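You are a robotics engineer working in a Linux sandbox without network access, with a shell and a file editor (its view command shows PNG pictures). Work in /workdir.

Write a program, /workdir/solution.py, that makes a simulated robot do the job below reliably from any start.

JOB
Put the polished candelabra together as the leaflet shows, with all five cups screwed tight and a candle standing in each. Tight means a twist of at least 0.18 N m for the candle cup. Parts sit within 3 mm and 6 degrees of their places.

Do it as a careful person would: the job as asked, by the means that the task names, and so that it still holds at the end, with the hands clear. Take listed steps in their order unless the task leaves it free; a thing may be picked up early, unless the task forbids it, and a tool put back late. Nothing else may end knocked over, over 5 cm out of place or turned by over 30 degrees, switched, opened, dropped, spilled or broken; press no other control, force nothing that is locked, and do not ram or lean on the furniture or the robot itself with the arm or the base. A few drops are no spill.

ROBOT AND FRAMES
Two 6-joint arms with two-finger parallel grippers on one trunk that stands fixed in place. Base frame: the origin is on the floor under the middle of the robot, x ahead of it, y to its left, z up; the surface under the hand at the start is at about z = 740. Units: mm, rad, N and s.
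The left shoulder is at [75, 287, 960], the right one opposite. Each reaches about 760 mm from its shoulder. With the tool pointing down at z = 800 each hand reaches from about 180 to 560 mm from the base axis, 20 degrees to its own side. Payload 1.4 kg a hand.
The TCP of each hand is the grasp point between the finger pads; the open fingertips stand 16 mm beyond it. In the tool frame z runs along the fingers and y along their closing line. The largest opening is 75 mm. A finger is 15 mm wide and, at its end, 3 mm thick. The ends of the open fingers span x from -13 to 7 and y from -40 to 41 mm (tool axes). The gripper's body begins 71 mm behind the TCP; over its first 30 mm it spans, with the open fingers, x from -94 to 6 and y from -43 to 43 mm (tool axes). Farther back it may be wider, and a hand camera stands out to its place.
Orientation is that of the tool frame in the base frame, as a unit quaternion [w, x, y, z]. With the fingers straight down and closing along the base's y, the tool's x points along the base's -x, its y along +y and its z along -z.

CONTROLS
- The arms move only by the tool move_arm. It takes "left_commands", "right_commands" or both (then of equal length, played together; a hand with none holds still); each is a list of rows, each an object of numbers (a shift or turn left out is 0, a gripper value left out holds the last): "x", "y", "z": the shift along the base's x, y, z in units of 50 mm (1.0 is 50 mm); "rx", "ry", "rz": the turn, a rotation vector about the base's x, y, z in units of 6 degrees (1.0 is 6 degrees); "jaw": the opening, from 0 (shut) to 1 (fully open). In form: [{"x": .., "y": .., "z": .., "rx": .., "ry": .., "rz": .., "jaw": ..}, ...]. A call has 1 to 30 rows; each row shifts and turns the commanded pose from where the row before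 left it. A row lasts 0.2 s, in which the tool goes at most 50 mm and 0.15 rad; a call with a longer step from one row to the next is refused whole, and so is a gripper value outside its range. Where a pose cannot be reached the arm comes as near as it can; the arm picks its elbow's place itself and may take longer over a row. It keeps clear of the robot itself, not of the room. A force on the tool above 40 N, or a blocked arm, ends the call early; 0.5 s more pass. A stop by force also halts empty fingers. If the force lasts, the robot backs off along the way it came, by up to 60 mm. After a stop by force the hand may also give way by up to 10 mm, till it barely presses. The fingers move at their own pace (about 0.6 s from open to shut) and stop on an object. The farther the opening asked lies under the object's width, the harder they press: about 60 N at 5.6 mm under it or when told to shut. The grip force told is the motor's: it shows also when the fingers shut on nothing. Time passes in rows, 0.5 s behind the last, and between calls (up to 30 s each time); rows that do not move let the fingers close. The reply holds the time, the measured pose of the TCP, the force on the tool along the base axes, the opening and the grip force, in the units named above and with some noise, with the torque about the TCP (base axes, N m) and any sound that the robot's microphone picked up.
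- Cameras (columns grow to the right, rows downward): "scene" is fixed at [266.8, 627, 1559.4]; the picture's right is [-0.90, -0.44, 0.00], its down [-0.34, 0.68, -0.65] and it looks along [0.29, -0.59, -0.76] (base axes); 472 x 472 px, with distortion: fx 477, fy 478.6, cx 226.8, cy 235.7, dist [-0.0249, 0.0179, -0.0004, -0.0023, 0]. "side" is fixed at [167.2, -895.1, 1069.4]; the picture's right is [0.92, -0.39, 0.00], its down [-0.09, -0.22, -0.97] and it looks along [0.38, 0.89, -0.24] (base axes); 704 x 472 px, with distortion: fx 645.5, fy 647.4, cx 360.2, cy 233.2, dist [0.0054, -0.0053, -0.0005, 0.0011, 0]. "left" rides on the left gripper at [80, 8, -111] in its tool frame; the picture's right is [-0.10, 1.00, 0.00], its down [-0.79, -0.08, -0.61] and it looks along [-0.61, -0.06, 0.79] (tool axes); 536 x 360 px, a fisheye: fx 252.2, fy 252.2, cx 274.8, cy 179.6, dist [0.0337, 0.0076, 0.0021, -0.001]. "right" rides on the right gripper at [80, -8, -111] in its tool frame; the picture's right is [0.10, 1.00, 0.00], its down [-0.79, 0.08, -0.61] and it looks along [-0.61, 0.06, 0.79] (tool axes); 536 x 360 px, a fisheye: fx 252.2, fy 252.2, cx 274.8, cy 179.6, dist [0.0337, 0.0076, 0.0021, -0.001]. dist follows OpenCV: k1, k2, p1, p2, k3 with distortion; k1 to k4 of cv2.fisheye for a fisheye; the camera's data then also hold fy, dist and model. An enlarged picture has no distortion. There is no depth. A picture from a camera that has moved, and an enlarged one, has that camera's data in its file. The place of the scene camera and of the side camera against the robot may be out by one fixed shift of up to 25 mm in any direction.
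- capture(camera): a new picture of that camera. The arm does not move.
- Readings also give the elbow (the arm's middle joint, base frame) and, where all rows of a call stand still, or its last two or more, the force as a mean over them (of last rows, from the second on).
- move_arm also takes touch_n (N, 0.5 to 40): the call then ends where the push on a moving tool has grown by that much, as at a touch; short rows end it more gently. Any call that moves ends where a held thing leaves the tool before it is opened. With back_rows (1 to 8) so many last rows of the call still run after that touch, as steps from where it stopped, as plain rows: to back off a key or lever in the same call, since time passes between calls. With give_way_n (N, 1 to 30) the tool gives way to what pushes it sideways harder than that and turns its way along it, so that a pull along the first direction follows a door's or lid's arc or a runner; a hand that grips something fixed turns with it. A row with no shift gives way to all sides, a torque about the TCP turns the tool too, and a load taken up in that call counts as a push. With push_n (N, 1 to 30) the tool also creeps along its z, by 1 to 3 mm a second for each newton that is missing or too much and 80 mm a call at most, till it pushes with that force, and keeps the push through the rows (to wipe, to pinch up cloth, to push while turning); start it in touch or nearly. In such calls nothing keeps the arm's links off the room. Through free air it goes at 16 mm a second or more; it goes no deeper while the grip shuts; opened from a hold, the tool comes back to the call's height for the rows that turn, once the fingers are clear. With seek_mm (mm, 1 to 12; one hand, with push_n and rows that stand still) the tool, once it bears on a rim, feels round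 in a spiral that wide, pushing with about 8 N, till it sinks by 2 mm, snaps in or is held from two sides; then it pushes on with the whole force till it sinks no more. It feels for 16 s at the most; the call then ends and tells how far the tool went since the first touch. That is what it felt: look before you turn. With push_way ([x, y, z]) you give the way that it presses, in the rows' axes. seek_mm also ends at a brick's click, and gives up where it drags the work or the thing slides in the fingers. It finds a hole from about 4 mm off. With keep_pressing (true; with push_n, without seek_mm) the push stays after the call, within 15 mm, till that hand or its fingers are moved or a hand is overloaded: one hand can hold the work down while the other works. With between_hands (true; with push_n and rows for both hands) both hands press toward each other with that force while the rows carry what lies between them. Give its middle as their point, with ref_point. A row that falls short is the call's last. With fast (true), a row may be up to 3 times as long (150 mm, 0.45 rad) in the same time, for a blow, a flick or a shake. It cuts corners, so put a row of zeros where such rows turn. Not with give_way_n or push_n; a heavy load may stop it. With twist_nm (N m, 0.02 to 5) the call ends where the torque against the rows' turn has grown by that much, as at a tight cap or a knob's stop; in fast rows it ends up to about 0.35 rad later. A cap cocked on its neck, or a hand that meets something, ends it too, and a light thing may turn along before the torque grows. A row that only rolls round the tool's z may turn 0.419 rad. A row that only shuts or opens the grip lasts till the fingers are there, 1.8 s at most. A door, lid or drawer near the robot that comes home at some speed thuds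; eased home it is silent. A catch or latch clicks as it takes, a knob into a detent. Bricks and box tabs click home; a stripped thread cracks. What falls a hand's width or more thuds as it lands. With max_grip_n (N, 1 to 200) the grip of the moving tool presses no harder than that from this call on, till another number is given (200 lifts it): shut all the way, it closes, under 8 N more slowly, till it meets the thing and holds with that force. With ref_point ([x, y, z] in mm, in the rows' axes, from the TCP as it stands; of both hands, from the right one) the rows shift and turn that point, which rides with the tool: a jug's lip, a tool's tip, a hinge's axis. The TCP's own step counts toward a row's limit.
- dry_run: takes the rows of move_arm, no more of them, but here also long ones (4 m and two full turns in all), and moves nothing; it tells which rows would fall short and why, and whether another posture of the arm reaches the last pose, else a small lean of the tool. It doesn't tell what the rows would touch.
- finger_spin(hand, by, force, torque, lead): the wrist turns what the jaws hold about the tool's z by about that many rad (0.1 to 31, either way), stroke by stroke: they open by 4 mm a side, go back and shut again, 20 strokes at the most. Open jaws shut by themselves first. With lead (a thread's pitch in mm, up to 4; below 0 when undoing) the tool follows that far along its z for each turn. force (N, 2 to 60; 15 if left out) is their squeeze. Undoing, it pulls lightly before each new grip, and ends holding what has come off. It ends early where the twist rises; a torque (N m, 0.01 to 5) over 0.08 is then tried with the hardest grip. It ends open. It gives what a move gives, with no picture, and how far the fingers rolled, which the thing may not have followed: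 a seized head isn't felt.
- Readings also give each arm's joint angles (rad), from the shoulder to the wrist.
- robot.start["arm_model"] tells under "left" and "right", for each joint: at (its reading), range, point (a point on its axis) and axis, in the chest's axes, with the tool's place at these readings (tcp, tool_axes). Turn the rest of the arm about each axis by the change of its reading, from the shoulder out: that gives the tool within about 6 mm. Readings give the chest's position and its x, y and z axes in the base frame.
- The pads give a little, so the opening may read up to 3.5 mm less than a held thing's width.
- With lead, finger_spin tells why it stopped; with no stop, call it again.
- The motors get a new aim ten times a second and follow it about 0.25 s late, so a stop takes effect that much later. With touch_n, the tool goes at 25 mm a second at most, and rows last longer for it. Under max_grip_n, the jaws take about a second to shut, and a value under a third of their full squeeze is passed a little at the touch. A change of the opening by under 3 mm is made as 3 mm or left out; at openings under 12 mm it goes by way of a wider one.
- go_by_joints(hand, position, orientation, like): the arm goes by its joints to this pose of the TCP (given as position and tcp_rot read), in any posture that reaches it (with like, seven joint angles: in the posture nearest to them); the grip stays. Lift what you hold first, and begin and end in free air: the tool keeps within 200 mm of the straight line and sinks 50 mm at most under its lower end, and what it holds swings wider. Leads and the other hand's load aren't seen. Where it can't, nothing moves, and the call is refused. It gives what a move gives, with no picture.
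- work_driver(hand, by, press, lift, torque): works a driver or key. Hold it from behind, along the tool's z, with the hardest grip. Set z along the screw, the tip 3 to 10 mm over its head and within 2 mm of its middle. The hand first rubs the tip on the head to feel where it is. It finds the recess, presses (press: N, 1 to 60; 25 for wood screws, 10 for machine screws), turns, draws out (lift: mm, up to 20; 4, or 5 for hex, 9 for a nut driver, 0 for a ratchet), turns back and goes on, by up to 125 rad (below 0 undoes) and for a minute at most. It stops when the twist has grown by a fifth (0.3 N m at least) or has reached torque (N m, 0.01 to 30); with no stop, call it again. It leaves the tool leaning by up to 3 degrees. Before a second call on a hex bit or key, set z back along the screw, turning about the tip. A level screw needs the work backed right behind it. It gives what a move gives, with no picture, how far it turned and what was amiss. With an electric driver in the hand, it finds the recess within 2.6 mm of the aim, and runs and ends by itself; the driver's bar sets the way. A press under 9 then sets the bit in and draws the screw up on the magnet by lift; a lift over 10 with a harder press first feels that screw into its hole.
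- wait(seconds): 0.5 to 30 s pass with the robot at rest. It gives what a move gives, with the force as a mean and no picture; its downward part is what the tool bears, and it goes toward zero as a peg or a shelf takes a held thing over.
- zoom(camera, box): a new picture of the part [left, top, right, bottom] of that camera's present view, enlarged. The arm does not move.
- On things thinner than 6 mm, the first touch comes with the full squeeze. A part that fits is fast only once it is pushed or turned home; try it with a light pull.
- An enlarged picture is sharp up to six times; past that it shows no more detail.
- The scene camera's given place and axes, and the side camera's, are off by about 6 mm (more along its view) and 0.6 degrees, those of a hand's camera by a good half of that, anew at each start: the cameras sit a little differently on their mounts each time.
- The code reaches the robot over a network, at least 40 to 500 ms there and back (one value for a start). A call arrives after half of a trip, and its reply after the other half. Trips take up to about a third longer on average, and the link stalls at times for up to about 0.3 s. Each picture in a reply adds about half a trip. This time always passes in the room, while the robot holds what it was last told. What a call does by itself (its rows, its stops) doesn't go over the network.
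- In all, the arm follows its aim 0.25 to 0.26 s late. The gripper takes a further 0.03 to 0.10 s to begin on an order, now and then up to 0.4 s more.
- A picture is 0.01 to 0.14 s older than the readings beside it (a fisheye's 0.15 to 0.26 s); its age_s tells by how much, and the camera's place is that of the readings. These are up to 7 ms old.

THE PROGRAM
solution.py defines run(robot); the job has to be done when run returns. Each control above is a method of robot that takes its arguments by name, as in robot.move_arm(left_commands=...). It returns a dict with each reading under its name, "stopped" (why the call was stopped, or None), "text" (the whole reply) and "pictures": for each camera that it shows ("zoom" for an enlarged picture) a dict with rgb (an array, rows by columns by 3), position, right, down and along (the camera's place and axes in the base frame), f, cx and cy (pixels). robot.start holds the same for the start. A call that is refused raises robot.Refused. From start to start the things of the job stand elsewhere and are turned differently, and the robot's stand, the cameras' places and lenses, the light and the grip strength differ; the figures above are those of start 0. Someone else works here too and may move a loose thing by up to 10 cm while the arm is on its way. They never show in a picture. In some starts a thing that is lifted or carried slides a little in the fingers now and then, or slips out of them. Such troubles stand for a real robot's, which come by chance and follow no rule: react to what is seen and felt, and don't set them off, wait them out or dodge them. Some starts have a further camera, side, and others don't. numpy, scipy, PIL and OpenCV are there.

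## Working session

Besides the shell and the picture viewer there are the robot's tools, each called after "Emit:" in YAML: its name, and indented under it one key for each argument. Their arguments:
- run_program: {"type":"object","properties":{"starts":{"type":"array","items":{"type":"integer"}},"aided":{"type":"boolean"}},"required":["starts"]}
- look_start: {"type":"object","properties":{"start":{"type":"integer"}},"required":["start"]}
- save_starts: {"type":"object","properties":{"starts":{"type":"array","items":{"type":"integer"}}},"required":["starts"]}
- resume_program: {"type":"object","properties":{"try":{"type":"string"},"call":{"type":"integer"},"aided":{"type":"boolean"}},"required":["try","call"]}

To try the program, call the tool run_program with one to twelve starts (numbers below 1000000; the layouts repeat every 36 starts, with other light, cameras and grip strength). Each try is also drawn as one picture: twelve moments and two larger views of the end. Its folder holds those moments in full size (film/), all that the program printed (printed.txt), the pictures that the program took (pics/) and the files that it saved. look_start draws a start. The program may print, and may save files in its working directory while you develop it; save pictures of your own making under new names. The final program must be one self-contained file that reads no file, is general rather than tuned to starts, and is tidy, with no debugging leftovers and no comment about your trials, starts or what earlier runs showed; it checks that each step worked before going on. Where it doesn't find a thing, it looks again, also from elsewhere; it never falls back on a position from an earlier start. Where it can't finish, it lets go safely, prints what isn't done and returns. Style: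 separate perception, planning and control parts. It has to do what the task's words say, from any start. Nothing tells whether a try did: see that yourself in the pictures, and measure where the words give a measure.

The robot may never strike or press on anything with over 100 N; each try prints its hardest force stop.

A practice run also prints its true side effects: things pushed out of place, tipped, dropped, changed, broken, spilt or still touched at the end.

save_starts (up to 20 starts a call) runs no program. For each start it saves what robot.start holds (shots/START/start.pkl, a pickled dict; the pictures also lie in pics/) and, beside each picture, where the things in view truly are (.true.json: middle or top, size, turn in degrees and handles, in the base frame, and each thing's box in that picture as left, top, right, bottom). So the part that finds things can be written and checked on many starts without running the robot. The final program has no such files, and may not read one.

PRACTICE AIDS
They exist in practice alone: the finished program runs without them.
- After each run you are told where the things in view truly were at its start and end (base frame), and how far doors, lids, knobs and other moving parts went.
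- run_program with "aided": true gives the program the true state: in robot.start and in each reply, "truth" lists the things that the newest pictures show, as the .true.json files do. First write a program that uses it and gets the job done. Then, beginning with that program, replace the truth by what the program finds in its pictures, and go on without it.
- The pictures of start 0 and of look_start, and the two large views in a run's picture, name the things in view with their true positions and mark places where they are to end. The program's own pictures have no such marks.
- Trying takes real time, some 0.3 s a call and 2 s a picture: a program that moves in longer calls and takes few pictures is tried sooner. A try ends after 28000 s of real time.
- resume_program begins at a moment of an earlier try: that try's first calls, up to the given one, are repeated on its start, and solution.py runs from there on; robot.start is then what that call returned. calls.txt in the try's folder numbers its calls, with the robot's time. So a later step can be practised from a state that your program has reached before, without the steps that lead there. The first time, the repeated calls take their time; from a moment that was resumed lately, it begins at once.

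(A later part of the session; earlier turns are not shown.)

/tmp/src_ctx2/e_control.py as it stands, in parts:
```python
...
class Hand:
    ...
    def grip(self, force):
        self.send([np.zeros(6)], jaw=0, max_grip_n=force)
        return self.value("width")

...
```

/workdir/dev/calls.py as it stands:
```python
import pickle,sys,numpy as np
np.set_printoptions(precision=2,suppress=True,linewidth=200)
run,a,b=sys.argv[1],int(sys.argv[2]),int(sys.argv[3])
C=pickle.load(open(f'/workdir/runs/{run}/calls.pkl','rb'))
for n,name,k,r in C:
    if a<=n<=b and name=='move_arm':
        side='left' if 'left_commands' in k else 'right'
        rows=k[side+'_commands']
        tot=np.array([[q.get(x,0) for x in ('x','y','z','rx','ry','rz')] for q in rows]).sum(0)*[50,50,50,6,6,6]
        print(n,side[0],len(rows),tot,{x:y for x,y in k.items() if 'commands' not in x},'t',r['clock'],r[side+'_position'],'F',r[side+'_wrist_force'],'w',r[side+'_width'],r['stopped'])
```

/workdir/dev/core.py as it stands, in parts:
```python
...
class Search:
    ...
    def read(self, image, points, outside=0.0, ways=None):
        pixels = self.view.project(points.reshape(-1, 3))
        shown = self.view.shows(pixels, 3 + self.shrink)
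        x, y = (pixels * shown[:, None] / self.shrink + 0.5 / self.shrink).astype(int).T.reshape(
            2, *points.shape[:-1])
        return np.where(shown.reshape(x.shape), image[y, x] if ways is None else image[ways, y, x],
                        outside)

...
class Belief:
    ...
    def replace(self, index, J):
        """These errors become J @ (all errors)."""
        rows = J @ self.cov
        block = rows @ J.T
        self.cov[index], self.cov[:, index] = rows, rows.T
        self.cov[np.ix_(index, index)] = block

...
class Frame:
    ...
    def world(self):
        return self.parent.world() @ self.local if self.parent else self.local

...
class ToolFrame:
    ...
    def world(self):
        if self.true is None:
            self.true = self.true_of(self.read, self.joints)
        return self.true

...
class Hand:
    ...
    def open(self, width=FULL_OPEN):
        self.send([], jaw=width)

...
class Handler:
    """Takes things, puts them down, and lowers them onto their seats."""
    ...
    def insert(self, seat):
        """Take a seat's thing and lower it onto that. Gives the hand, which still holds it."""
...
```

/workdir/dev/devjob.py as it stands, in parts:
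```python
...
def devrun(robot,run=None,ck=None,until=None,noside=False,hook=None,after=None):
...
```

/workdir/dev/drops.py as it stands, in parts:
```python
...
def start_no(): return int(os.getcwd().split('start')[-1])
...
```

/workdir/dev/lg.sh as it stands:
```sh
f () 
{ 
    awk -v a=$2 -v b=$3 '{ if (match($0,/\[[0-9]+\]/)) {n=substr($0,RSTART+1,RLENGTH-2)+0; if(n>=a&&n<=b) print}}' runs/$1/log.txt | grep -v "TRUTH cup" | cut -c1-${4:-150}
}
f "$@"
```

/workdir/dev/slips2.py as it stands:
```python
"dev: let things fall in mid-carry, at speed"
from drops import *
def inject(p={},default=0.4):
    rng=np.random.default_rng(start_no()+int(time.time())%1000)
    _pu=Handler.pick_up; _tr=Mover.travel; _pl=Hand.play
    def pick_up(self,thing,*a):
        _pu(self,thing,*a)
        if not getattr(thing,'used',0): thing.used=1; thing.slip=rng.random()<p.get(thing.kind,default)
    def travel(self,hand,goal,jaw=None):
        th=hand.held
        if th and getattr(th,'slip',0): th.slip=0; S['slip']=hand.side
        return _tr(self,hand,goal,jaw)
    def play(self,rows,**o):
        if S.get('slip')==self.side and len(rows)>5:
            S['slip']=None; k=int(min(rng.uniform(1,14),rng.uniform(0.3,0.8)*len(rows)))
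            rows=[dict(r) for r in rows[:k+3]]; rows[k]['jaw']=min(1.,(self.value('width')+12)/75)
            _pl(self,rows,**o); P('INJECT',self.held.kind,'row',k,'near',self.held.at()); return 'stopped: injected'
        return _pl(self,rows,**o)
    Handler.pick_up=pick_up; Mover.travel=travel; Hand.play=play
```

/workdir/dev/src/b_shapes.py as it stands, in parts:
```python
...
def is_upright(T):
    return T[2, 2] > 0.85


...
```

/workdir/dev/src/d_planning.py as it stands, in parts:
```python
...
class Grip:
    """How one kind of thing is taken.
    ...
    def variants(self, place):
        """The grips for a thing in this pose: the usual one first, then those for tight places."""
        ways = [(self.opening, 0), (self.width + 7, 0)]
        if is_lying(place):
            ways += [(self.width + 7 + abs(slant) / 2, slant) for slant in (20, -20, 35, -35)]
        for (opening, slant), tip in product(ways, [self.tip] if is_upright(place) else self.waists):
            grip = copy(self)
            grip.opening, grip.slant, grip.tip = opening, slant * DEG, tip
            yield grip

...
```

```bash
cd /workdir; cat /tmp/mc1.txt; python3 - <<'EOF'
p='/workdir/dev/src/d_planning.py'; s=open(p).read()
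a='''        for (opening, slant), tip in product(ways, [self.tip] if is_upright(place) else self.waists):
'''
b='''        tips = [self.tip] if is_upright(place) else self.waists
        for (opening, slant), tip in product(ways, tips):
'''
assert a in s; open(p,'w').write(s.replace(a,b))
EOF
python3 dev/build.py
cat > solution.py <<'EOF'
import sys; sys.path.insert(0,'/workdir/dev')
from drops import *
def run(robot):
    r,ck,until={54:('029_start54','trouble10','collar'),55:('029_start55','trouble19','cup1'),59:('029_start59','trouble12','pan2')}[start_no()]
    devrun(robot,r,ck,until=until)
EOF
sed -n '333,338p' runs/029_start59/calls.txt | cut -c1-150
```

```text
cup {'NONE': 7, 'variant': 1} 22.120380878448486
candle {'NONE': 6, 'variant': 4} 22.120380878448486
333 462.6 s zoom
334 462.9 s zoom
335 463.2 s zoom
336 464.7 s move_arm
337 465.9 s move_arm
338 470.6 s move_arm
```

Emit:
resume_program:
  try: "029_start59"
  call: 335
  aided: true

```text
start 59: the program ran to its end; ended at 544 s after 52 calls; force stops 0; side effects: none; picture: runs/030_start59/film.png
truly, at the start (base frame, mm): candelabra foot middle [524.0, 62.0, 816.0], turned -89.0 degrees; brass collar middle [421.0, 54.0, 750.0], turned -65.0 degrees; brass baluster middle [391.0, 252.0, 761.0], turned -119.0 degrees; brass sleeve middle [354.0, 341.0, 757.0], turned -92.0 degrees; brass arm cross middle [587.0, 294.0, 765.0], turned -49.0 degrees; drip pan middle [550.0, -135.0, 762.0], turned -91.0 degrees; red candle middle [625.0, -136.0, 793.0], turned -91.0 degrees; drip pan middle [549.0, -200.0, 762.0], turned -91.0 degrees; red candle middle [624.0, -201.0, 793.0], turned -91.0 degrees; drip pan middle [548.0, -265.0, 762.0], turned -91.0 degrees;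 red candle middle [623.0, -266.0, 793.0], turned -91.0 degrees; drip pan middle [548.0, -330.0, 762.0], turned -91.0 degrees; red candle middle [623.0, -331.0, 793.0], turned -91.0 degrees; drip pan middle [547.0, -395.0, 762.0], turned -91.0 degrees; red candle middle [622.0, -396.0, 793.0], turned -91.0 degrees; candle cup middle [475.0, -134.0, 768.0], turned -91.0 degrees
truly, at the end (base frame, mm): candelabra foot middle [290.0, 2.0, 816.0], turned -115.0 degrees; brass collar middle [289.0, 1.0, 772.0], turned -65.0 degrees; brass baluster middle [290.0, 2.0, 803.0], turned 107.0 degrees; brass sleeve middle [290.0, 1.0, 863.0], turned 136.0 degrees; brass arm cross middle [289.0, 2.0, 830.0], turned -135.0 degrees; drip pan middle [289.0, 2.0, 884.0], turned -44.0 degrees; red candle middle [625.0, -136.0, 793.0], turned -91.0 degrees; drip pan middle [349.0, 62.0, 846.0], turned 68.0 degrees; red candle middle [624.0, -201.0, 793.0], turned -91.0 degrees; drip pan middle [548.0, -265.0, 762.0], turned -91.0 degrees; red candle middle [623.0, -266.0, 793.0], turned -91.0 degrees; drip pan middle [548.0, -330.0, 762.0], turned -91.0 degrees; red candle middle [623.0, -331.0, 793.0], turned -91.0 degrees; drip pan middle [547.0, -395.0, 762.0], turned -91.0 degrees; red candle middle [622.0, -396.0, 793.0], turned -91.0 degrees; candle cup middle [475.0, -134.0, 768.0], turned -91.0 degrees
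done
```

```bash
cd /workdir; cut -c1-190 runs/030_start59/log.txt | head -60
```

```text
STEP pan 2 of 5
  [335] FIND pan [465.12 -57.39 748.4 ]
   [336] TRUTH pan tilted [464.0, -55.0, 744.0] 180 138.0
   [341] right pan f=1166 score 0.79 n=212 chi=0.1 d=[ 0.1  0.  -0.1] [-0. -0. -0.]
   [341] identify pan by right: True [([465.0, -57.0, 748.0], -1), ([462.0, -57.0, 740.0], 1), ([459.0, -56.0, 742.0], 1), ([460.0, -59.0, 742.0], 1), ([465.0, -57.0, 749.0], -1)] [0.79, 0.7
  [341] FOUND pan [465.21 -57.38 748.3 ] [-0. -0. -1.] 
  [341] RESCUE pan [465.21 -57.38 748.3 ] [-0. -0. -1.]
   [344] left pan f=983 score 0.62 n=289 chi=1.4 d=[-0.8  1.  -0.1] [-0.2 -0.3 -0.1]
   [346] left pan f=1114 score 0.56 n=300 chi=2.1 d=[0.6 0.5 0.2] [-0.1  0.   0. ]
   [351] TRUTH pan tilted [465.0, -60.0, 745.0] 180 127.0
   [353] left pan f=1104 score 0.51 n=244 chi=2.8 d=[ 0.4 -0.6  1.5] [-0.1 -0.2  0.1]
  [353] took pan left pitch 50/-130 w 46.6 in hand [-0.5   0.11  9.48] axis [ 0.   -0.01 -1.  ]
  [353] set down pan [471.8  -25.88 768.43] [-0.4  -0.92  0.  ]
   [356] left SLIPPED(0.48) pan f=1127 score 0.57 n=236 chi=1.0 d=[-0.1 -0.6 -3.6] [ 0.3 -0.2 -0.2]
  [360] FIND pan [470.67 -25.13 767.77]
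   [367] left pan f=1413 score 0.63 n=776 chi=2.5 d=[ 2.3  0.9 -1.5] [  2.2 -13.8  -0.7]
   [367] identify pan by left: True [([471.0, -25.0, 768.0], 0), ([465.0, -57.0, 748.0], -1), ([483.0, 5.0, 740.0], 1), ([481.0, 5.0, 742.0], 1), ([478.0, 5.0, 742.0], 1), ([480.0, 5.0, 749.
  [367] FOUND pan [480.63   5.42 741.  ] [0.03 0.01 1.  ] 
   [369] left pan f=1223 score 0.72 n=792 chi=2.4 d=[-0.5  0.2 -0.5] [ 0.9 -1.7  1.9]
   [371] left pan f=1172 score 0.79 n=788 chi=2.0 d=[-0.4  0.1 -0.5] [ 0. -0.  0.]
   [376] left pan f=1130 score 0.77 n=715 chi=3.0 d=[0.8 0.1 1.2] [ 0.8 -0.1  0.3]
  [376] took pan left pitch 20/20 w 48.3 in hand [ 0.42  0.06 16.8 ] axis [ 0.01 -0.02  1.  ]
   [378] left pan f=1157 score 0.76 n=714 chi=0.5 d=[-0.1 -0.   0.1] [ 0.1  0.  -0. ]
   [379] left foot+5 f=389 score 0.69 n=934 chi=1.9 d=[ 0.8  0.6 -0.1] [ 0.1 -0.1  0. ]
   [381] scene pan+6 f=2439 score 0.67 rest 0.67/424 n=424 chi=1.1 d=[0.1 0.1 0. ] [-0.  0. -0.]
   [382] left pan+6 f=886 score 0.76 rest 0.69/209 n=829 chi=1.2 d=[ 0.  -0.  -0.1] [ 0.   0.  -0.1]
   [384] left pan+6 f=882 score 0.76 rest 0.69/187 n=805 chi=1.6 d=[ 0. -0. -0.] [ 0.  0. -0.]
  [384] aligned [ 0.24 -0.11  3.09] doubt [0.3  0.11 0.28] in hand [ 0.47  0.05 16.75]
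  [385] inserted [ 0.33  0.54 -0.62] [-0.52  0.11] F [-0.8, 0.0, 2.5]
   [387] left foot+6 f=743 score 0.79 n=700 chi=2.7 d=[1.  0.5 0.4] [ 0.  -0.1  0. ]
  [387] confirmed pan [0.02 0.11 0.4 ] cross yaw -45 foot [291.25  -0.79]
== checkpoint pan2 after call 387 clock 544.1
END done real 105 cpu 14 {'capture': (2, 2), 'zoom': (24, 20), 'move_arm': (26, 69)}
```

Emit:
resume_program:
  try: "029_start54"
  call: 185
  aided: true

```text
start 54: the program ran to its end; ended at 312 s after 43 calls; force stops 0; side effects: none; picture: runs/031_start54/film.png
truly, at the start (base frame, mm): candelabra foot middle [560.0, 42.0, 816.0], turned -68.0 degrees; brass collar middle [307.0, 47.0, 750.0], turned -121.0 degrees; brass baluster middle [362.0, 215.0, 761.0], turned -72.0 degrees; brass sleeve middle [296.0, 187.0, 757.0], turned -86.0 degrees; brass arm cross middle [570.0, 307.0, 765.0], turned -40.0 degrees; drip pan middle [449.0, -131.0, 762.0], turned -108.0 degrees; red candle middle [521.0, -154.0, 793.0], turned -108.0 degrees; drip pan middle [429.0, -193.0, 762.0], turned -108.0 degrees; red candle middle [501.0, -216.0, 793.0], turned -108.0 degrees; drip pan middle [409.0, -255.0, 762.0], turned -108.0 degrees; red candle middle [480.0, -278.0, 793.0], turned -108.0 degrees; drip pan middle [389.0, -316.0, 762.0], turned -108.0 degrees; red candle middle [460.0, -340.0, 793.0], turned -108.0 degrees; drip pan middle [369.0, -378.0, 762.0], turned -108.0 degrees; red candle middle [440.0, -401.0, 793.0], turned -108.0 degrees; candle cup middle [378.0, -108.0, 768.0], turned -108.0 degrees
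truly, at the end (base frame, mm): candelabra foot middle [269.0, -27.0, 816.0], turned -166.0 degrees; brass collar middle [268.0, -27.0, 772.0], turned -143.0 degrees; brass baluster middle [362.0, 215.0, 761.0], turned -72.0 degrees; brass sleeve middle [296.0, 187.0, 757.0], turned -86.0 degrees; brass arm cross middle [570.0, 307.0, 765.0], turned -40.0 degrees; drip pan middle [449.0, -131.0, 762.0], turned -108.0 degrees; red candle middle [521.0, -154.0, 793.0], turned -108.0 degrees; drip pan middle [429.0, -193.0, 762.0], turned -108.0 degrees; red candle middle [501.0, -216.0, 793.0], turned -108.0 degrees; drip pan middle [409.0, -255.0, 762.0], turned -108.0 degrees; red candle middle [480.0, -278.0, 793.0], turned -108.0 degrees; drip pan middle [389.0, -316.0, 762.0], turned -108.0 degrees; red candle middle [460.0, -340.0, 793.0], turned -108.0 degrees; drip pan middle [369.0, -378.0, 762.0], turned -108.0 degrees; red candle middle [440.0, -401.0, 793.0], turned -108.0 degrees; candle cup middle [378.0, -108.0, 768.0], turned -108.0 degrees
done
```

```bash
cd /workdir
cat > solution.py <<'EOF'
import sys; sys.path.insert(0,'/workdir/dev')
from slips2 import *
def run(robot):
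    inject({'foot':0.1,'candle':0.3,'pan':0.25,'cup':0.35},default=0.3)
    if start_no()%2==0:
        _v=Grip.variants
        def variants(self,place):
            vs=list(_v(self,place)); k=int(abs(place[0,3])//40)%4
            want=(20,-35,35,-20)[k]
            return iter(sorted(vs,key=lambda g:abs(g.slant-want*DEG)>0.01))
        Grip.variants=variants
    _g=Handler.grasp
    def grasp(self,thing,hand,grip,*a):
        if not is_upright(thing.world()): P('GRIP',thing.kind,grip.tip,grip.opening,'slant %.0f'%np.degrees(grip.slant))
        return _g(self,thing,hand,grip,*a)
    Handler.grasp=grasp
    devrun(robot,noside=start_no()%4>1)
EOF
```

```text
(no output)
```

Emit:
run_program:
  starts: [60,61,84,85,86,87,88,89]
  aided: true

```text
start 60: the program ran to its end; ended at 614 s after 395 calls; force stops 0; side effects: cand vase on the floor; picture: runs/032_start60/film.png
truly, at the start (base frame, mm): candelabra foot middle [503.0, 52.0, 816.0], turned -79.0 degrees; brass collar middle [373.0, 83.0, 750.0], turned -113.0 degrees; brass baluster middle [318.0, 174.0, 761.0], turned -101.0 degrees; brass sleeve middle [421.0, 296.0, 757.0], turned -80.0 degrees; brass arm cross middle [585.0, 262.0, 765.0], turned -63.0 degrees; drip pan middle [455.0, -97.0, 762.0], turned -106.0 degrees; red candle middle [527.0, -117.0, 793.0], turned -106.0 degrees; drip pan middle [437.0, -159.0, 762.0], turned -106.0 degrees; red candle middle [509.0, -179.0, 793.0], turned -106.0 degrees; drip pan middle [420.0, -222.0, 762.0], turned -106.0 degrees; red candle middle [492.0, -242.0, 793.0], turned -106.0 degrees; drip pan middle [402.0, -285.0, 762.0], turned -106.0 degrees; red candle middle [475.0, -305.0, 793.0], turned -106.0 degrees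; drip pan middle [385.0, -347.0, 762.0], turned -106.0 degrees; red candle middle [457.0, -367.0, 793.0], turned -106.0 degrees; candle cup middle [382.0, -77.0, 768.0], turned -106.0 degrees
truly, at the end (base frame, mm): candelabra foot middle [270.0, 34.0, 816.0], turned -100.0 degrees; brass collar middle [270.0, 33.0, 772.0], turned 163.0 degrees; brass baluster middle [33.0, -444.0, 21.0], turned -117.0 degrees; brass sleeve middle [421.0, 296.0, 757.0], turned -80.0 degrees; brass arm cross middle [585.0, 262.0, 765.0], turned -63.0 degrees; drip pan middle [455.0, -97.0, 762.0], turned -106.0 degrees; red candle middle [527.0, -117.0, 793.0], turned -106.0 degrees; drip pan middle [437.0, -159.0, 762.0], turned -106.0 degrees; red candle middle [509.0, -179.0, 793.0], turned -106.0 degrees; drip pan middle [420.0, -222.0, 762.0], turned -106.0 degrees; red candle middle [492.0, -242.0, 793.0], turned -106.0 degrees; drip pan middle [402.0, -285.0, 762.0], turned -106.0 degrees; red candle middle [475.0, -305.0, 793.0], turned -106.0 degrees; drip pan middle [385.0, -347.0, 762.0], turned -106.0 degrees; red candle middle [457.0, -367.0, 793.0], turned -106.0 degrees; candle cup middle [382.0, -77.0, 768.0], turned -106.0 degrees
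GAVE UP at the baluster: the baluster is nowhere to be seen

start 61: the program ran to its end; ended at 2165 s after 1043 calls; force stops 0; side effects: none; picture: runs/032_start61/film.png
truly, at the start (base frame, mm): candelabra foot middle [550.0, 42.0, 816.0], turned -97.0 degrees; brass collar middle [433.0, 119.0, 750.0], turned -105.0 degrees; brass baluster middle [352.0, 147.0, 761.0], turned -120.0 degrees; brass sleeve middle [386.0, 219.0, 757.0], turned -113.0 degrees; brass arm cross middle [567.0, 293.0, 765.0], turned -43.0 degrees; drip pan middle [466.0, -122.0, 762.0], turned -110.0 degrees; red candle middle [536.0, -148.0, 793.0], turned -110.0 degrees; drip pan middle [444.0, -183.0, 762.0], turned -110.0 degrees; red candle middle [514.0, -209.0, 793.0], turned -110.0 degrees; drip pan middle [421.0, -244.0, 762.0], turned -110.0 degrees; red candle middle [491.0, -270.0, 793.0], turned -110.0 degrees; drip pan middle [399.0, -305.0, 762.0], turned -110.0 degrees; red candle middle [469.0, -331.0, 793.0], turned -110.0 degrees; drip pan middle [376.0, -366.0, 762.0], turned -110.0 degrees; red candle middle [446.0, -392.0, 793.0], turned -110.0 degrees; candle cup middle [396.0, -96.0, 768.0], turned -110.0 degrees
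truly, at the end (base frame, mm): candelabra foot middle [291.0, 20.0, 816.0], turned -122.0 degrees; brass collar middle [291.0, 20.0, 772.0], turned 124.0 degrees; brass baluster middle [292.0, 19.0, 803.0], turned -76.0 degrees; brass sleeve middle [291.0, 20.0, 863.0], turned -153.0 degrees; brass arm cross middle [291.0, 20.0, 830.0], turned -137.0 degrees; drip pan middle [291.0, 20.0, 884.0], turned -122.0 degrees; red candle middle [353.0, 77.0, 902.0], turned -96.0 degrees; drip pan middle [353.0, 77.0, 846.0], turned 67.0 degrees; red candle middle [234.0, 82.0, 902.0], turned -55.0 degrees; drip pan middle [234.0, 83.0, 846.0], turned -65.0 degrees; red candle middle [349.0, -43.0, 902.0], turned -84.0 degrees; drip pan middle [349.0, -43.0, 846.0], turned 14.0 degrees; red candle middle [228.0, -38.0, 902.0], turned -57.0 degrees; drip pan middle [228.0, -38.0, 846.0], turned -123.0 degrees; red candle middle [292.0, 20.0, 940.0], turned -51.0 degrees; candle cup middle [291.0, 20.0, 901.0], turned -20.0 degrees
done

start 84: the program ran to its end; ended at 1818 s after 1008 calls; force stops 0; side effects: none; picture: runs/032_start84/film.png
truly, at the start (base frame, mm): candelabra foot middle [554.0, -2.0, 816.0], turned -76.0 degrees; brass collar middle [439.0, 67.0, 750.0], turned -106.0 degrees; brass baluster middle [347.0, 165.0, 761.0], turned -92.0 degrees; brass sleeve middle [420.0, 228.0, 757.0], turned -93.0 degrees; brass arm cross middle [579.0, 232.0, 765.0], turned -48.0 degrees; drip pan middle [486.0, -174.0, 762.0], turned -84.0 degrees; red candle middle [561.0, -166.0, 793.0], turned -84.0 degrees; drip pan middle [493.0, -239.0, 762.0], turned -84.0 degrees; red candle middle [567.0, -231.0, 793.0], turned -84.0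 degrees; drip pan middle [499.0, -303.0, 762.0], turned -84.0 degrees; red candle middle [574.0, -296.0, 793.0], turned -84.0 degrees; drip pan middle [505.0, -368.0, 762.0], turned -84.0 degrees; red candle middle [580.0, -361.0, 793.0], turned -84.0 degrees; drip pan middle [512.0, -433.0, 762.0], turned -84.0 degrees; red candle middle [586.0, -425.0, 793.0], turned -84.0 degrees; candle cup middle [412.0, -181.0, 768.0], turned -84.0 degrees
truly, at the end (base frame, mm): candelabra foot middle [298.0, 4.0, 816.0], turned -95.0 degrees; brass collar middle [298.0, 4.0, 772.0], turned -146.0 degrees; brass baluster middle [298.0, 3.0, 803.0], turned 169.0 degrees; brass sleeve middle [298.0, 4.0, 863.0], turned -120.0 degrees; brass arm cross middle [298.0, 3.0, 830.0], turned -137.0 degrees; drip pan middle [298.0, 4.0, 884.0], turned 97.0 degrees; red candle middle [360.0, 62.0, 902.0], turned -56.0 degrees; drip pan middle [359.0, 61.0, 846.0], turned -1.0 degrees; red candle middle [239.0, 66.0, 902.0], turned -36.0 degrees; drip pan middle [240.0, 66.0, 846.0], turned -8.0 degrees; red candle middle [356.0, -59.0, 902.0], turned -53.0 degrees; drip pan middle [356.0, -59.0, 846.0], turned -16.0 degrees; red candle middle [236.0, -54.0, 902.0], turned -16.0 degrees; drip pan middle [236.0, -54.0, 846.0], turned 6.0 degrees; red candle middle [298.0, 4.0, 940.0], turned -24.0 degrees; candle cup middle [298.0, 4.0, 901.0], turned -89.0 degrees
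done

start 85: the program ran to its end; ended at 799 s after 539 calls; force stops 0; side effects: none; picture: runs/032_start85/film.png
truly, at the start (base frame, mm): candelabra foot middle [541.0, 12.0, 816.0], turned -92.0 degrees; brass collar middle [387.0, 58.0, 750.0], turned -64.0 degrees; brass baluster middle [507.0, 153.0, 761.0], turned -91.0 degrees; brass sleeve middle [328.0, 230.0, 757.0], turned -96.0 degrees; brass arm cross middle [563.0, 318.0, 765.0], turned -56.0 degrees; drip pan middle [481.0, -131.0, 762.0], turned -105.0 degrees; red candle middle [553.0, -151.0, 793.0], turned -105.0 degrees; drip pan middle [464.0, -194.0, 762.0], turned -105.0 degrees; red candle middle [536.0, -214.0, 793.0], turned -105.0 degrees; drip pan middle [447.0, -257.0, 762.0], turned -105.0 degrees; red candle middle [519.0, -276.0, 793.0], turned -105.0 degrees; drip pan middle [430.0, -320.0, 762.0], turned -105.0 degrees; red candle middle [502.0, -339.0, 793.0], turned -105.0 degrees; drip pan middle [413.0, -383.0, 762.0], turned -105.0 degrees; red candle middle [486.0, -402.0, 793.0], turned -105.0 degrees; candle cup middle [408.0, -112.0, 768.0], turned -105.0 degrees
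truly, at the end (base frame, mm): candelabra foot middle [287.0, 0.0, 816.0], turned -115.0 degrees; brass collar middle [287.0, 0.0, 772.0], turned 60.0 degrees; brass baluster middle [287.0, 0.0, 803.0], turned 55.0 degrees; brass sleeve middle [287.0, 0.0, 863.0], turned 156.0 degrees; brass arm cross middle [288.0, -1.0, 830.0], turned -135.0 degrees; drip pan middle [288.0, 0.0, 884.0], turned -135.0 degrees; red candle middle [553.0, -151.0, 793.0], turned -105.0 degrees; drip pan middle [348.0, 58.0, 846.0], turned -128.0 degrees; red candle middle [536.0, -214.0, 793.0], turned -105.0 degrees; drip pan middle [228.0, 60.0, 846.0], turned -6.0 degrees; red candle middle [519.0, -276.0, 793.0], turned -105.0 degrees; drip pan middle [347.0, -60.0, 846.0], turned 7.0 degrees; red candle middle [503.0, -339.0, 793.0], turned -105.0 degrees; drip pan middle [228.0, -60.0, 846.0], turned -116.0 degrees; red candle middle [486.0, -402.0, 793.0], turned -105.0 degrees; candle cup middle [287.0, 0.0, 901.0], turned -72.0 degrees
GAVE UP at cup 2 of 5: the cup lies so that no hand can stand it up

start 86: the program ran to its end; ended at 1942 s after 998 calls; force stops 0; side effects: none; picture: runs/032_start86/film.png
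truly, at the start (base frame, mm): candelabra foot middle [484.0, 41.0, 816.0], turned -98.0 degrees; brass collar middle [368.0, 61.0, 750.0], turned -58.0 degrees; brass baluster middle [365.0, 216.0, 761.0], turned -110.0 degrees; brass sleeve middle [335.0, 285.0, 757.0], turned -93.0 degrees; brass arm cross middle [565.0, 269.0, 765.0], turned -45.0 degrees; drip pan middle [466.0, -120.0, 762.0], turned -111.0 degrees; red candle middle [535.0, -147.0, 793.0], turned -111.0 degrees; drip pan middle [442.0, -180.0, 762.0], turned -111.0 degrees; red candle middle [512.0, -208.0, 793.0], turned -111.0 degrees; drip pan middle [418.0, -241.0, 762.0], turned -111.0 degrees; red candle middle [488.0, -268.0, 793.0], turned -111.0 degrees; drip pan middle [394.0, -301.0, 762.0], turned -111.0 degrees; red candle middle [464.0, -329.0, 793.0], turned -111.0 degrees; drip pan middle [370.0, -362.0, 762.0], turned -111.0 degrees; red candle middle [440.0, -389.0, 793.0], turned -111.0 degrees; candle cup middle [396.0, -92.0, 768.0], turned -111.0 degrees
truly, at the end (base frame, mm): candelabra foot middle [278.0, 9.0, 816.0], turned -119.0 degrees; brass collar middle [278.0, 9.0, 772.0], turned 5.0 degrees; brass baluster middle [279.0, 9.0, 803.0], turned -41.0 degrees; brass sleeve middle [278.0, 9.0, 863.0], turned -138.0 degrees; brass arm cross middle [278.0, 9.0, 830.0], turned -49.0 degrees; drip pan middle [278.0, 9.0, 884.0], turned -135.0 degrees; red candle middle [342.0, 64.0, 902.0], turned -88.0 degrees; drip pan middle [343.0, 65.0, 846.0], turned -75.0 degrees; red candle middle [223.0, 74.0, 902.0], turned -59.0 degrees; drip pan middle [222.0, 73.0, 846.0], turned -18.0 degrees; red candle middle [334.0, -55.0, 902.0], turned -146.0 degrees; drip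 pan middle [334.0, -55.0, 846.0], turned -1.0 degrees; red candle middle [214.0, -46.0, 902.0], turned -59.0 degrees; drip pan middle [214.0, -46.0, 846.0], turned -153.0 degrees; red candle middle [278.0, 9.0, 940.0], turned -53.0 degrees; candle cup middle [278.0, 9.0, 901.0], turned -72.0 degrees
done

start 87: the program ran to its end; ended at 1940 s after 1224 calls; force stops 0; side effects: none; picture: runs/032_start87/film.png
truly, at the start (base frame, mm): candelabra foot middle [493.0, 39.0, 816.0], turned -112.0 degrees; brass collar middle [357.0, 83.0, 750.0], turned -66.0 degrees; brass baluster middle [335.0, 163.0, 761.0], turned -64.0 degrees; brass sleeve middle [377.0, 233.0, 757.0], turned -84.0 degrees; brass arm cross middle [568.0, 294.0, 765.0], turned -42.0 degrees; drip pan middle [519.0, -124.0, 762.0], turned -79.0 degrees; red candle middle [593.0, -110.0, 793.0], turned -79.0 degrees; drip pan middle [531.0, -188.0, 762.0], turned -79.0 degrees; red candle middle [605.0, -174.0, 793.0], turned -79.0 degrees; drip pan middle [543.0, -252.0, 762.0], turned -79.0 degrees; red candle middle [617.0, -237.0, 793.0], turned -79.0 degrees; drip pan middle [556.0, -315.0, 762.0], turned -79.0 degrees; red candle middle [629.0, -301.0, 793.0], turned -79.0 degrees; drip pan middle [568.0, -379.0, 762.0], turned -79.0 degrees; red candle middle [642.0, -365.0, 793.0], turned -79.0 degrees; candle cup middle [445.0, -138.0, 768.0], turned -79.0 degrees
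truly, at the end (base frame, mm): candelabra foot middle [286.0, -11.0, 816.0], turned -137.0 degrees; brass collar middle [286.0, -12.0, 772.0], turned 5.0 degrees; brass baluster middle [285.0, -11.0, 803.0], turned -3.0 degrees; brass sleeve middle [285.0, -11.0, 863.0], turned -76.0 degrees; brass arm cross middle [286.0, -11.0, 830.0], turned -134.0 degrees; drip pan middle [285.0, -11.0, 884.0], turned -95.0 degrees; red candle middle [593.0, -110.0, 793.0], turned -79.0 degrees; drip pan middle [345.0, 49.0, 846.0], turned 1.0 degrees; red candle middle [605.0, -173.0, 793.0], turned -79.0 degrees; drip pan middle [226.0, 48.0, 846.0], turned -19.0 degrees; red candle middle [617.0, -237.0, 793.0], turned -79.0 degrees; drip pan middle [347.0, -70.0, 846.0], turned 0.0 degrees; red candle middle [630.0, -301.0, 793.0], turned -79.0 degrees; drip pan middle [227.0, -72.0, 846.0], turned 4.0 degrees; red candle middle [642.0, -365.0, 793.0], turned -79.0 degrees; candle cup middle [61.0, -193.0, 59.0], turned 162.0 degrees
GAVE UP at cup 1 of 5: the cup is not where it was

start 88: the program ran to its end; ended at 1389 s after 717 calls; force stops 0; side effects: cand vase was dropped, not set down; cand pan1 was dropped, not set down; cand pan4 was dropped, not set down; cand cross was dropped, not set down; picture: runs/032_start88/film.png
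truly, at the start (base frame, mm): candelabra foot middle [480.0, 29.0, 816.0], turned -88.0 degrees; brass collar middle [358.0, 130.0, 750.0], turned -73.0 degrees; brass baluster middle [327.0, 192.0, 761.0], turned -84.0 degrees; brass sleeve middle [343.0, 299.0, 757.0], turned -66.0 degrees; brass arm cross middle [583.0, 254.0, 765.0], turned -44.0 degrees; drip pan middle [441.0, -100.0, 762.0], turned -94.0 degrees; red candle middle [516.0, -105.0, 793.0], turned -94.0 degrees; drip pan middle [437.0, -165.0, 762.0], turned -94.0 degrees; red candle middle [512.0, -170.0, 793.0], turned -94.0 degrees; drip pan middle [433.0, -230.0, 762.0], turned -94.0 degrees; red candle middle [508.0, -235.0, 793.0], turned -94.0 degrees; drip pan middle [428.0, -295.0, 762.0], turned -94.0 degrees; red candle middle [503.0, -300.0, 793.0], turned -94.0 degrees; drip pan middle [424.0, -359.0, 762.0], turned -94.0 degrees; red candle middle [499.0, -364.0, 793.0], turned -94.0 degrees; candle cup middle [367.0, -95.0, 768.0], turned -94.0 degrees
truly, at the end (base frame, mm): candelabra foot middle [274.0, 28.0, 816.0], turned -150.0 degrees; brass collar middle [274.0, 27.0, 772.0], turned 150.0 degrees; brass baluster middle [274.0, 28.0, 803.0], turned 117.0 degrees; brass sleeve middle [274.0, 28.0, 863.0], turned -147.0 degrees; brass arm cross middle [275.0, 28.0, 830.0], turned -84.0 degrees; drip pan middle [274.0, 28.0, 884.0], turned -157.0 degrees; red candle middle [516.0, -105.0, 793.0], turned -94.0 degrees; drip pan middle [359.0, 36.0, 846.0], turned -88.0 degrees; red candle middle [512.0, -170.0, 793.0], turned -94.0 degrees; drip pan middle [265.0, 112.0, 846.0], turned -55.0 degrees; red candle middle [508.0, -235.0, 793.0], turned -94.0 degrees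; drip pan middle [283.0, -56.0, 846.0], turned -32.0 degrees; red candle middle [503.0, -300.0, 793.0], turned -94.0 degrees; drip pan middle [190.0, 19.0, 846.0], turned -6.0 degrees; red candle middle [499.0, -364.0, 793.0], turned -94.0 degrees; candle cup middle [274.0, 28.0, 901.0], turned 177.0 degrees
GAVE UP at cup 2 of 5: the foot is nowhere to be seen

start 89: the program ran to its end; ended at 1843 s after 893 calls; force stops 0; side effects: none; picture: runs/032_start89/film.png
truly, at the start (base frame, mm): candelabra foot middle [477.0, 15.0, 816.0], turned -82.0 degrees; brass collar middle [374.0, 114.0, 750.0], turned -102.0 degrees; brass baluster middle [364.0, 192.0, 761.0], turned -79.0 degrees; brass sleeve middle [339.0, 331.0, 757.0], turned -78.0 degrees; brass arm cross middle [583.0, 294.0, 765.0], turned -48.0 degrees; drip pan middle [479.0, -107.0, 762.0], turned -93.0 degrees; red candle middle [554.0, -111.0, 793.0], turned -93.0 degrees; drip pan middle [475.0, -171.0, 762.0], turned -93.0 degrees; red candle middle [550.0, -176.0, 793.0], turned -93.0 degrees; drip pan middle [471.0, -236.0, 762.0], turned -93.0 degrees; red candle middle [546.0, -241.0, 793.0], turned -93.0 degrees; drip pan middle [467.0, -301.0, 762.0], turned -93.0 degrees; red candle middle [542.0, -306.0, 793.0], turned -93.0 degrees; drip pan middle [464.0, -366.0, 762.0], turned -93.0 degrees; red candle middle [538.0, -371.0, 793.0], turned -93.0 degrees; candle cup middle [404.0, -102.0, 768.0], turned -93.0 degrees
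truly, at the end (base frame, mm): candelabra foot middle [286.0, 14.0, 816.0], turned -114.0 degrees; brass collar middle [285.0, 14.0, 772.0], turned -42.0 degrees; brass baluster middle [286.0, 14.0, 803.0], turned -24.0 degrees; brass sleeve middle [286.0, 14.0, 863.0], turned -89.0 degrees; brass arm cross middle [286.0, 14.0, 830.0], turned -48.0 degrees; drip pan middle [286.0, 13.0, 884.0], turned -127.0 degrees; red candle middle [349.0, 70.0, 902.0], turned -73.0 degrees; drip pan middle [349.0, 71.0, 846.0], turned -94.0 degrees; red candle middle [229.0, 77.0, 902.0], turned -52.0 degrees; drip pan middle [229.0, 77.0, 846.0], turned -9.0 degrees; red candle middle [342.0, -50.0, 902.0], turned -68.0 degrees; drip pan middle [343.0, -50.0, 846.0], turned -53.0 degrees; red candle middle [223.0, -43.0, 902.0], turned -45.0 degrees; drip pan middle [223.0, -43.0, 846.0], turned 50.0 degrees; red candle middle [286.0, 14.0, 940.0], turned -40.0 degrees; candle cup middle [286.0, 14.0, 901.0], turned -57.0 degrees
done
```

```bash
cd /workdir
for s in 60 85 87 88; do echo == $s; grep -E "INJECT|TROUBLE|FOUND|RESCUE|NO PLAN|GRIP|END|STEP" runs/032_start$s/log.txt | cut -c1-130 | awk '!/STEP/{if(st){print st; st=""}; print} /STEP/{st=$0}' | tail -22; done
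```

```text
== 60
STEP the baluster
  [116] TROUBLE Trouble('the place of the baluster does not show')
  [120] TROUBLE Trouble('the baluster has slipped out of the fingers')
  [392] TROUBLE Hopeless('the baluster is nowhere to be seen')
END GAVE UP at the baluster: the baluster is nowhere to be seen real 859 cpu 136 {'zoom': (235, 296), 'move_arm': (118, 312), 'cap
== 85
  [504] TROUBLE Trouble('the cup lies so that no hand can stand it up')
  [511] FOUND cup [356.44 -74.95 749.38] [-0.94  0.07  0.32] 
  [511] RESCUE cup [356.44 -74.95 749.38] [-0.94  0.07  0.32]
  [511] NO PLAN cup
  [511] TROUBLE Trouble('the cup lies so that no hand can stand it up')
  [518] FOUND cup [356.35 -75.13 749.15] [-0.94  0.07  0.32] 
  [518] RESCUE cup [356.35 -75.13 749.15] [-0.94  0.07  0.32]
  [518] NO PLAN cup
  [518] TROUBLE Trouble('the cup lies so that no hand can stand it up')
  [525] FOUND cup [356.42 -74.88 749.42] [-0.94  0.07  0.32] 
  [525] RESCUE cup [356.42 -74.88 749.42] [-0.94  0.07  0.32]
  [525] NO PLAN cup
  [525] TROUBLE Trouble('the cup lies so that no hand can stand it up')
  [532] FOUND cup [356.37 -74.91 749.42] [-0.94  0.07  0.32] 
  [532] RESCUE cup [356.37 -74.91 749.42] [-0.94  0.07  0.32]
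  [532] NO PLAN cup
  [532] TROUBLE Trouble('the cup lies so that no hand can stand it up')
  [539] FOUND cup [356.38 -74.82 749.56] [-0.94  0.07  0.32] 
  [539] RESCUE cup [356.38 -74.82 749.56] [-0.94  0.07  0.32]
  [539] NO PLAN cup
  [539] TROUBLE Trouble('the cup lies so that no hand can stand it up')
END GAVE UP at cup 2 of 5: the cup lies so that no hand can stand it up real 1420 cpu 172 {'zoom': (298, 282), 'move_arm': (224, 8
== 87
  [606] TROUBLE Trouble('the cup is not where it was')
  [678] FOUND cup [432.89  75.98 754.9 ] [ 0.93  0.35 -0.13] 
  [678] RESCUE cup [432.89  75.98 754.9 ] [ 0.93  0.35 -0.13]
  [678] GRIP cup 23 43 slant 0
  [680] TROUBLE Trouble('the cup is not where it was')
  [714] FOUND cup [423.55 106.96 755.07] [ 0.89  0.38 -0.24] 
  [714] RESCUE cup [423.55 106.96 755.07] [ 0.89  0.38 -0.24]
  [714] GRIP cup 23 43 slant 0
  [716] TROUBLE Trouble('the cup is not where it was')
  [889] FOUND cup [ 627.67 -598.17  756.03] [-0.    1.   -0.03] 
  [889] RESCUE cup [ 627.67 -598.17  756.03] [-0.    1.   -0.03]
  [889] GRIP cup 23 44.0 slant 20
  [891] TROUBLE Trouble('the cup is not where it was')
  [1013] FOUND cup [446.92  37.12 754.96] [ 0.95  0.3  -0.08] 
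  [1013] RESCUE cup [446.92  37.12 754.96] [ 0.95  0.3  -0.08]
  [1013] GRIP cup 23 43 slant 0
  [1015] TROUBLE Trouble('the cup is not where it was')
  [1219] FOUND cup [ 627.41 -596.74  754.23] [-0.    1.   -0.02] 
  [1219] RESCUE cup [ 627.41 -596.74  754.23] [-0.    1.   -0.02]
  [1219] GRIP cup 23 44.0 slant 20
  [1221] TROUBLE Trouble('the cup is not where it was')
END GAVE UP at cup 1 of 5: the cup is not where it was real 2531 cpu 360 {'zoom': (835, 1040), 'move_arm': (307, 978), 'capture': 
== 88
  [161] FOUND cup [ 340.23 -110.44  750.  ] [0. 0. 1.] 
  [161] RESCUE cup [ 340.23 -110.44  750.  ] [0. 0. 1.]
STEP the cross
  [190] INJECT cross row 12 near [376.87  95.67 936.37]
  [191] TROUBLE Trouble('the cross has slipped out of the fingers')
  [196] FOUND cross [413.22 136.18 740.  ] [-0. -0.  1.] 
STEP pan 1 of 5
  [248] INJECT pan row 4 near [420.62 -80.35 914.25]
  [249] TROUBLE Trouble('the pan has slipped out of the fingers')
  [257] FOUND pan [443.62 -98.36 756.91] [-0. -0.  1.] 
STEP pan 2 of 5
  [297] INJECT pan row 9 near [372.9   11.91 874.75]
  [298] TROUBLE Trouble('the pan has slipped out of the fingers')
  [304] FOUND pan [401.99 -61.9  748.29] [-0.01  0.01  1.  ] 
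STEP pan 5 of 5
  [380] INJECT pan row 6 near [ 398.75 -309.75  874.71]
  [381] TROUBLE Trouble('the pan has slipped out of the fingers')
  [390] FOUND pan [ 418.17 -338.54  753.33] [-0.16  0.28  0.95] 
STEP cup 2 of 5
  [550] TROUBLE Trouble('the cup is not between the fingers')
  [714] TROUBLE Hopeless('the foot is nowhere to be seen')
END GAVE UP at cup 2 of 5: the foot is nowhere to be seen real 2140 cpu 156 {'zoom': (286, 325), 'move_arm': (383, 1548), 'capture
```

```bash
cd /workdir; bash dev/lg.sh 032_start60 100 125 170 | head -40; python3 dev/calls.py 032_start60 108 122 | cut -c1-200 | head -20
```

```text
   [104] left SLIPPED(0.22) baluster f=1091 score 0.66 n=357 chi=3.4 d=[  3.5  -0.9 -12.4] [ 0.6 -0.1  0.1]
  [104] took baluster left pitch -12/-12 w 37.2 in hand [-5.8   0.26 33.07] axis [-0.   -0.01  1.  ]
   [106] left MISS baluster f=1244 score 0.19 n=363 chi=2.3 d=[1.3 1.6 7.8] [-5.4  4.  -0.1]
   [107] left MISS baluster f=1244 score 0.19 n=356 chi=1.7 d=[0.8 2.2 2.6] [ 1.8  4.4 -1.3]
   [108] left foot+collar f=1163 score 0.78 n=818 chi=1.4 d=[0.6 0.1 0.4] [-0.1  0.   0. ]
   [110] scene baluster+2 f=2596 score 0.65 rest 0.69/249 n=265 chi=0.7 d=[-0.1  0.   0. ] [-0.  0.  0.]
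   [111] side MISS baluster+2 f=3281 score 0.36 rest 0.75/138 n=364 chi=2.4 d=[ 0.6  1.  -0.2] [-0.2  0.2 -0. ]
   [112] left SLIPPED(0.45) baluster+2 f=879 score 0.53 rest 0.74/364 n=678 chi=2.1 d=[-0.5 -0.7  1.4] [-6.4  4.8 -0.2]
   [116] left MISS baluster+2 f=894 score 0.17 rest 0.12/238 n=597 chi=2.1 d=[-1.9 -2.9  5.2] [-4.2  2.8  0.1]
  [116] TROUBLE Trouble('the place of the baluster does not show')
   [117] STOPPED: stopped in row 4 (left hand): the held thing left the tool
   [117] move_arm: heard: thud, thud
  [120] TROUBLE Trouble('the baluster has slipped out of the fingers')
  [122] FIND baluster [278.56  38.05 740.  ]
109 l 6 [  4.45   4.77 -12.89   0.32  -0.81  -0.38] {} t 187.6 [277.6, 52.9, 938.2] F [-0.4, -2.2, 3.1] w 36.0 None
113 l 3 [-4.82 -8.59 -7.23  5.67 -4.06 -0.8 ] {} t 191.0 [277.6, 52.5, 937.3] F [-1.3, 4.5, 5.1] w 35.6 None
114 l 3 [-4.89 -8.14 -6.27 -2.35  1.26  1.34] {} t 192.3 [276.4, 52.6, 937.1] F [3.7, -0.3, 11.2] w 35.6 None
115 l 3 [-3.71 -8.21 -6.05 -2.54  1.4   0.42] {} t 193.7 [275.9, 52.9, 936.1] F [5.2, 0.5, 14.4] w 35.6 None
117 l 6 [ 1.31  1.19  9.99 -0.01  0.    0.27] {} t 196.8 [266.3, 27.3, 925.5] F [0.3, 0.4, 0.8] w 0.0 stopped in row 4 (left hand): the held thing left the tool; the commanded pose is now the measured
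118 l 2 [0. 0. 0. 0. 0. 0.] {} t 197.9 [266.3, 27.3, 925.5] F [0.3, -0.8, -0.6] w 0.0 None
119 l 30 [ 12.43  15.57  23.2   12.2    0.39 158.65] {} t 208.2 [277.3, 44.2, 949.3] F [-2.9, 1.6, -0.3] w 0.0 None
120 l 2 [0. 0. 0. 0. 0. 0.] {} t 209.4 [277.3, 44.2, 949.3] F [-2.7, 1.0, -0.8] w 0.0 None
121 l 3 [0. 0. 0. 0. 0. 0.] {} t 211.1 [278.0, 43.2, 950.0] F [-1.8, 2.0, -1.2] w 40.0 None
122 l 3 [-0.19 -0.13  0.01 -0.    0.   -0.04] {} t 212.5 [277.6, 42.7, 950.1] F [-2.2, 1.0, -1.1] w 40.0 None
```

```bash
cd /workdir; grep -E "TIGHTEN|confirmed|STEP|strokes" runs/032_start88/log.txt | tail -14 | cut -c1-220;  bash dev/lg.sh 032_start88 505 556 170 | head -60
```

```text
  [328] confirmed pan [0.02 0.32 0.4 ] cross yaw 45 foot [283.59  28.07]
STEP pan 3 of 5
  [349] confirmed pan [0.25 0.15 0.57] cross yaw 45 foot [283.67  28.16]
STEP pan 4 of 5
  [371] confirmed pan [-0.1   0.6   0.33] cross yaw 46 foot [283.56  28.16]
STEP pan 5 of 5
  [413] confirmed pan [-0.2  -0.15  0.16] cross yaw 46 foot [283.56  28.12]
STEP cup 1 of 5
  [431] strokes [ 15.   -52.24 163.76]
  [475] TIGHTEN True idle 0.06 h -1.7 turn 37 [-0.03, 0.13, 0.21, 0.21, 0.26, 0.21, 0.31, 0.34, 0.36, 0.41, 0.45] side [2.   0.03]
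  [477] confirmed cup [0.08 0.01 0.  ] cross yaw 46 foot [283.96  27.89]
STEP cup 2 of 5
  [497] strokes [ 15.   -48.03 155.97]
  [542] TIGHTEN False idle 0.07 h -1.0 turn 33 [-0.12, 0.16, 0.29, 0.35, 0.28, 0.26, 0.3, 0.29, 0.31, 0.32] side [-9.8  -5.41]
   [509] right foot+11 f=1186 score 0.70 n=1162 chi=1.2 d=[ 0.1  0.2 -0.3] [ 0.1 -0.1 -0. ]
  [511] gripped cup z 847.1 [ 3.48  0.   29.64]
   [516] right foot+11 f=1186 score 0.72 n=1132 chi=1.6 d=[0.4 0.1 0. ] [ 0. -0.  0.]
  [517] gripped cup z 846.4 [ 3.93  0.   28.85]
   [522] right foot+11 f=1184 score 0.72 n=1143 chi=1.6 d=[ 0.2 -0.  -0.5] [ 0. -0.  0.]
  [523] gripped cup z 846.0 [ 3.81  0.   32.12]
   [528] right foot+11 f=1178 score 0.72 n=1104 chi=1.2 d=[-0.2  0.4  0.1] [ 0.1 -0.  -0. ]
  [530] gripped cup z 845.3 [ 3.76  0.   30.81]
   [531] STOPPED: stopped in row 25 (right hand): the torque grew by the amount asked
   [539] TRUTH cross moved [277.0, 29.0, 830.0] [273.0, 30.0, 830.0] tilt 0
   [540] TRUTH baluster moved [273.0, 31.0, 803.0] [269.0, 32.0, 803.0] tilt 0
   [542] TRUTH sleeve moved [267.0, 34.0, 863.0] [264.0, 37.0, 864.0] tilt 1
  [542] TIGHTEN False idle 0.07 h -1.0 turn 33 [-0.12, 0.16, 0.29, 0.35, 0.28, 0.26, 0.3, 0.29, 0.31, 0.32] side [-9.8  -5.41]
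   [545] right SLIPPED(0.04) foot+11 f=1048 score 0.63 n=771 chi=3.9 d=[-7.3 -7.1 -0.3] [ 0. -0. -0.]
   [546] TRUTH foot moved [264.0, 34.0, 816.0] [273.0, 29.0, 816.0] tilt 0
   [546] TRUTH collar moved [264.0, 34.0, 772.0] [273.0, 29.0, 772.0] tilt 0
   [546] TRUTH baluster moved [264.0, 35.0, 803.0] [273.0, 30.0, 803.0] tilt 0
   [546] TRUTH sleeve moved [264.0, 35.0, 863.0] [273.0, 29.0, 863.0] tilt 0
   [546] TRUTH cross moved [264.0, 34.0, 830.0] [274.0, 29.0, 830.0] tilt 0
  [550] TROUBLE Trouble('the cup is not between the fingers')
   [553] right MISS foot+11 f=385 score 0.18 n=678 chi=1.7 d=[ 1.1  6.7 -0.1] [ 0. -0. -0.]
   [554] scene MISS foot+11 f=1899 score 0.20 n=1098 chi=1.6 d=[0.1 6.3 0. ] [ 0. -0.  0.]
   [555] side MISS foot+11 f=1809 score 0.32 n=1105 chi=1.8 d=[ 0.1  6.9 -0. ] [-0.  0.  0.]
  [555] FIND foot [277.13  22.5  740.  ]
```

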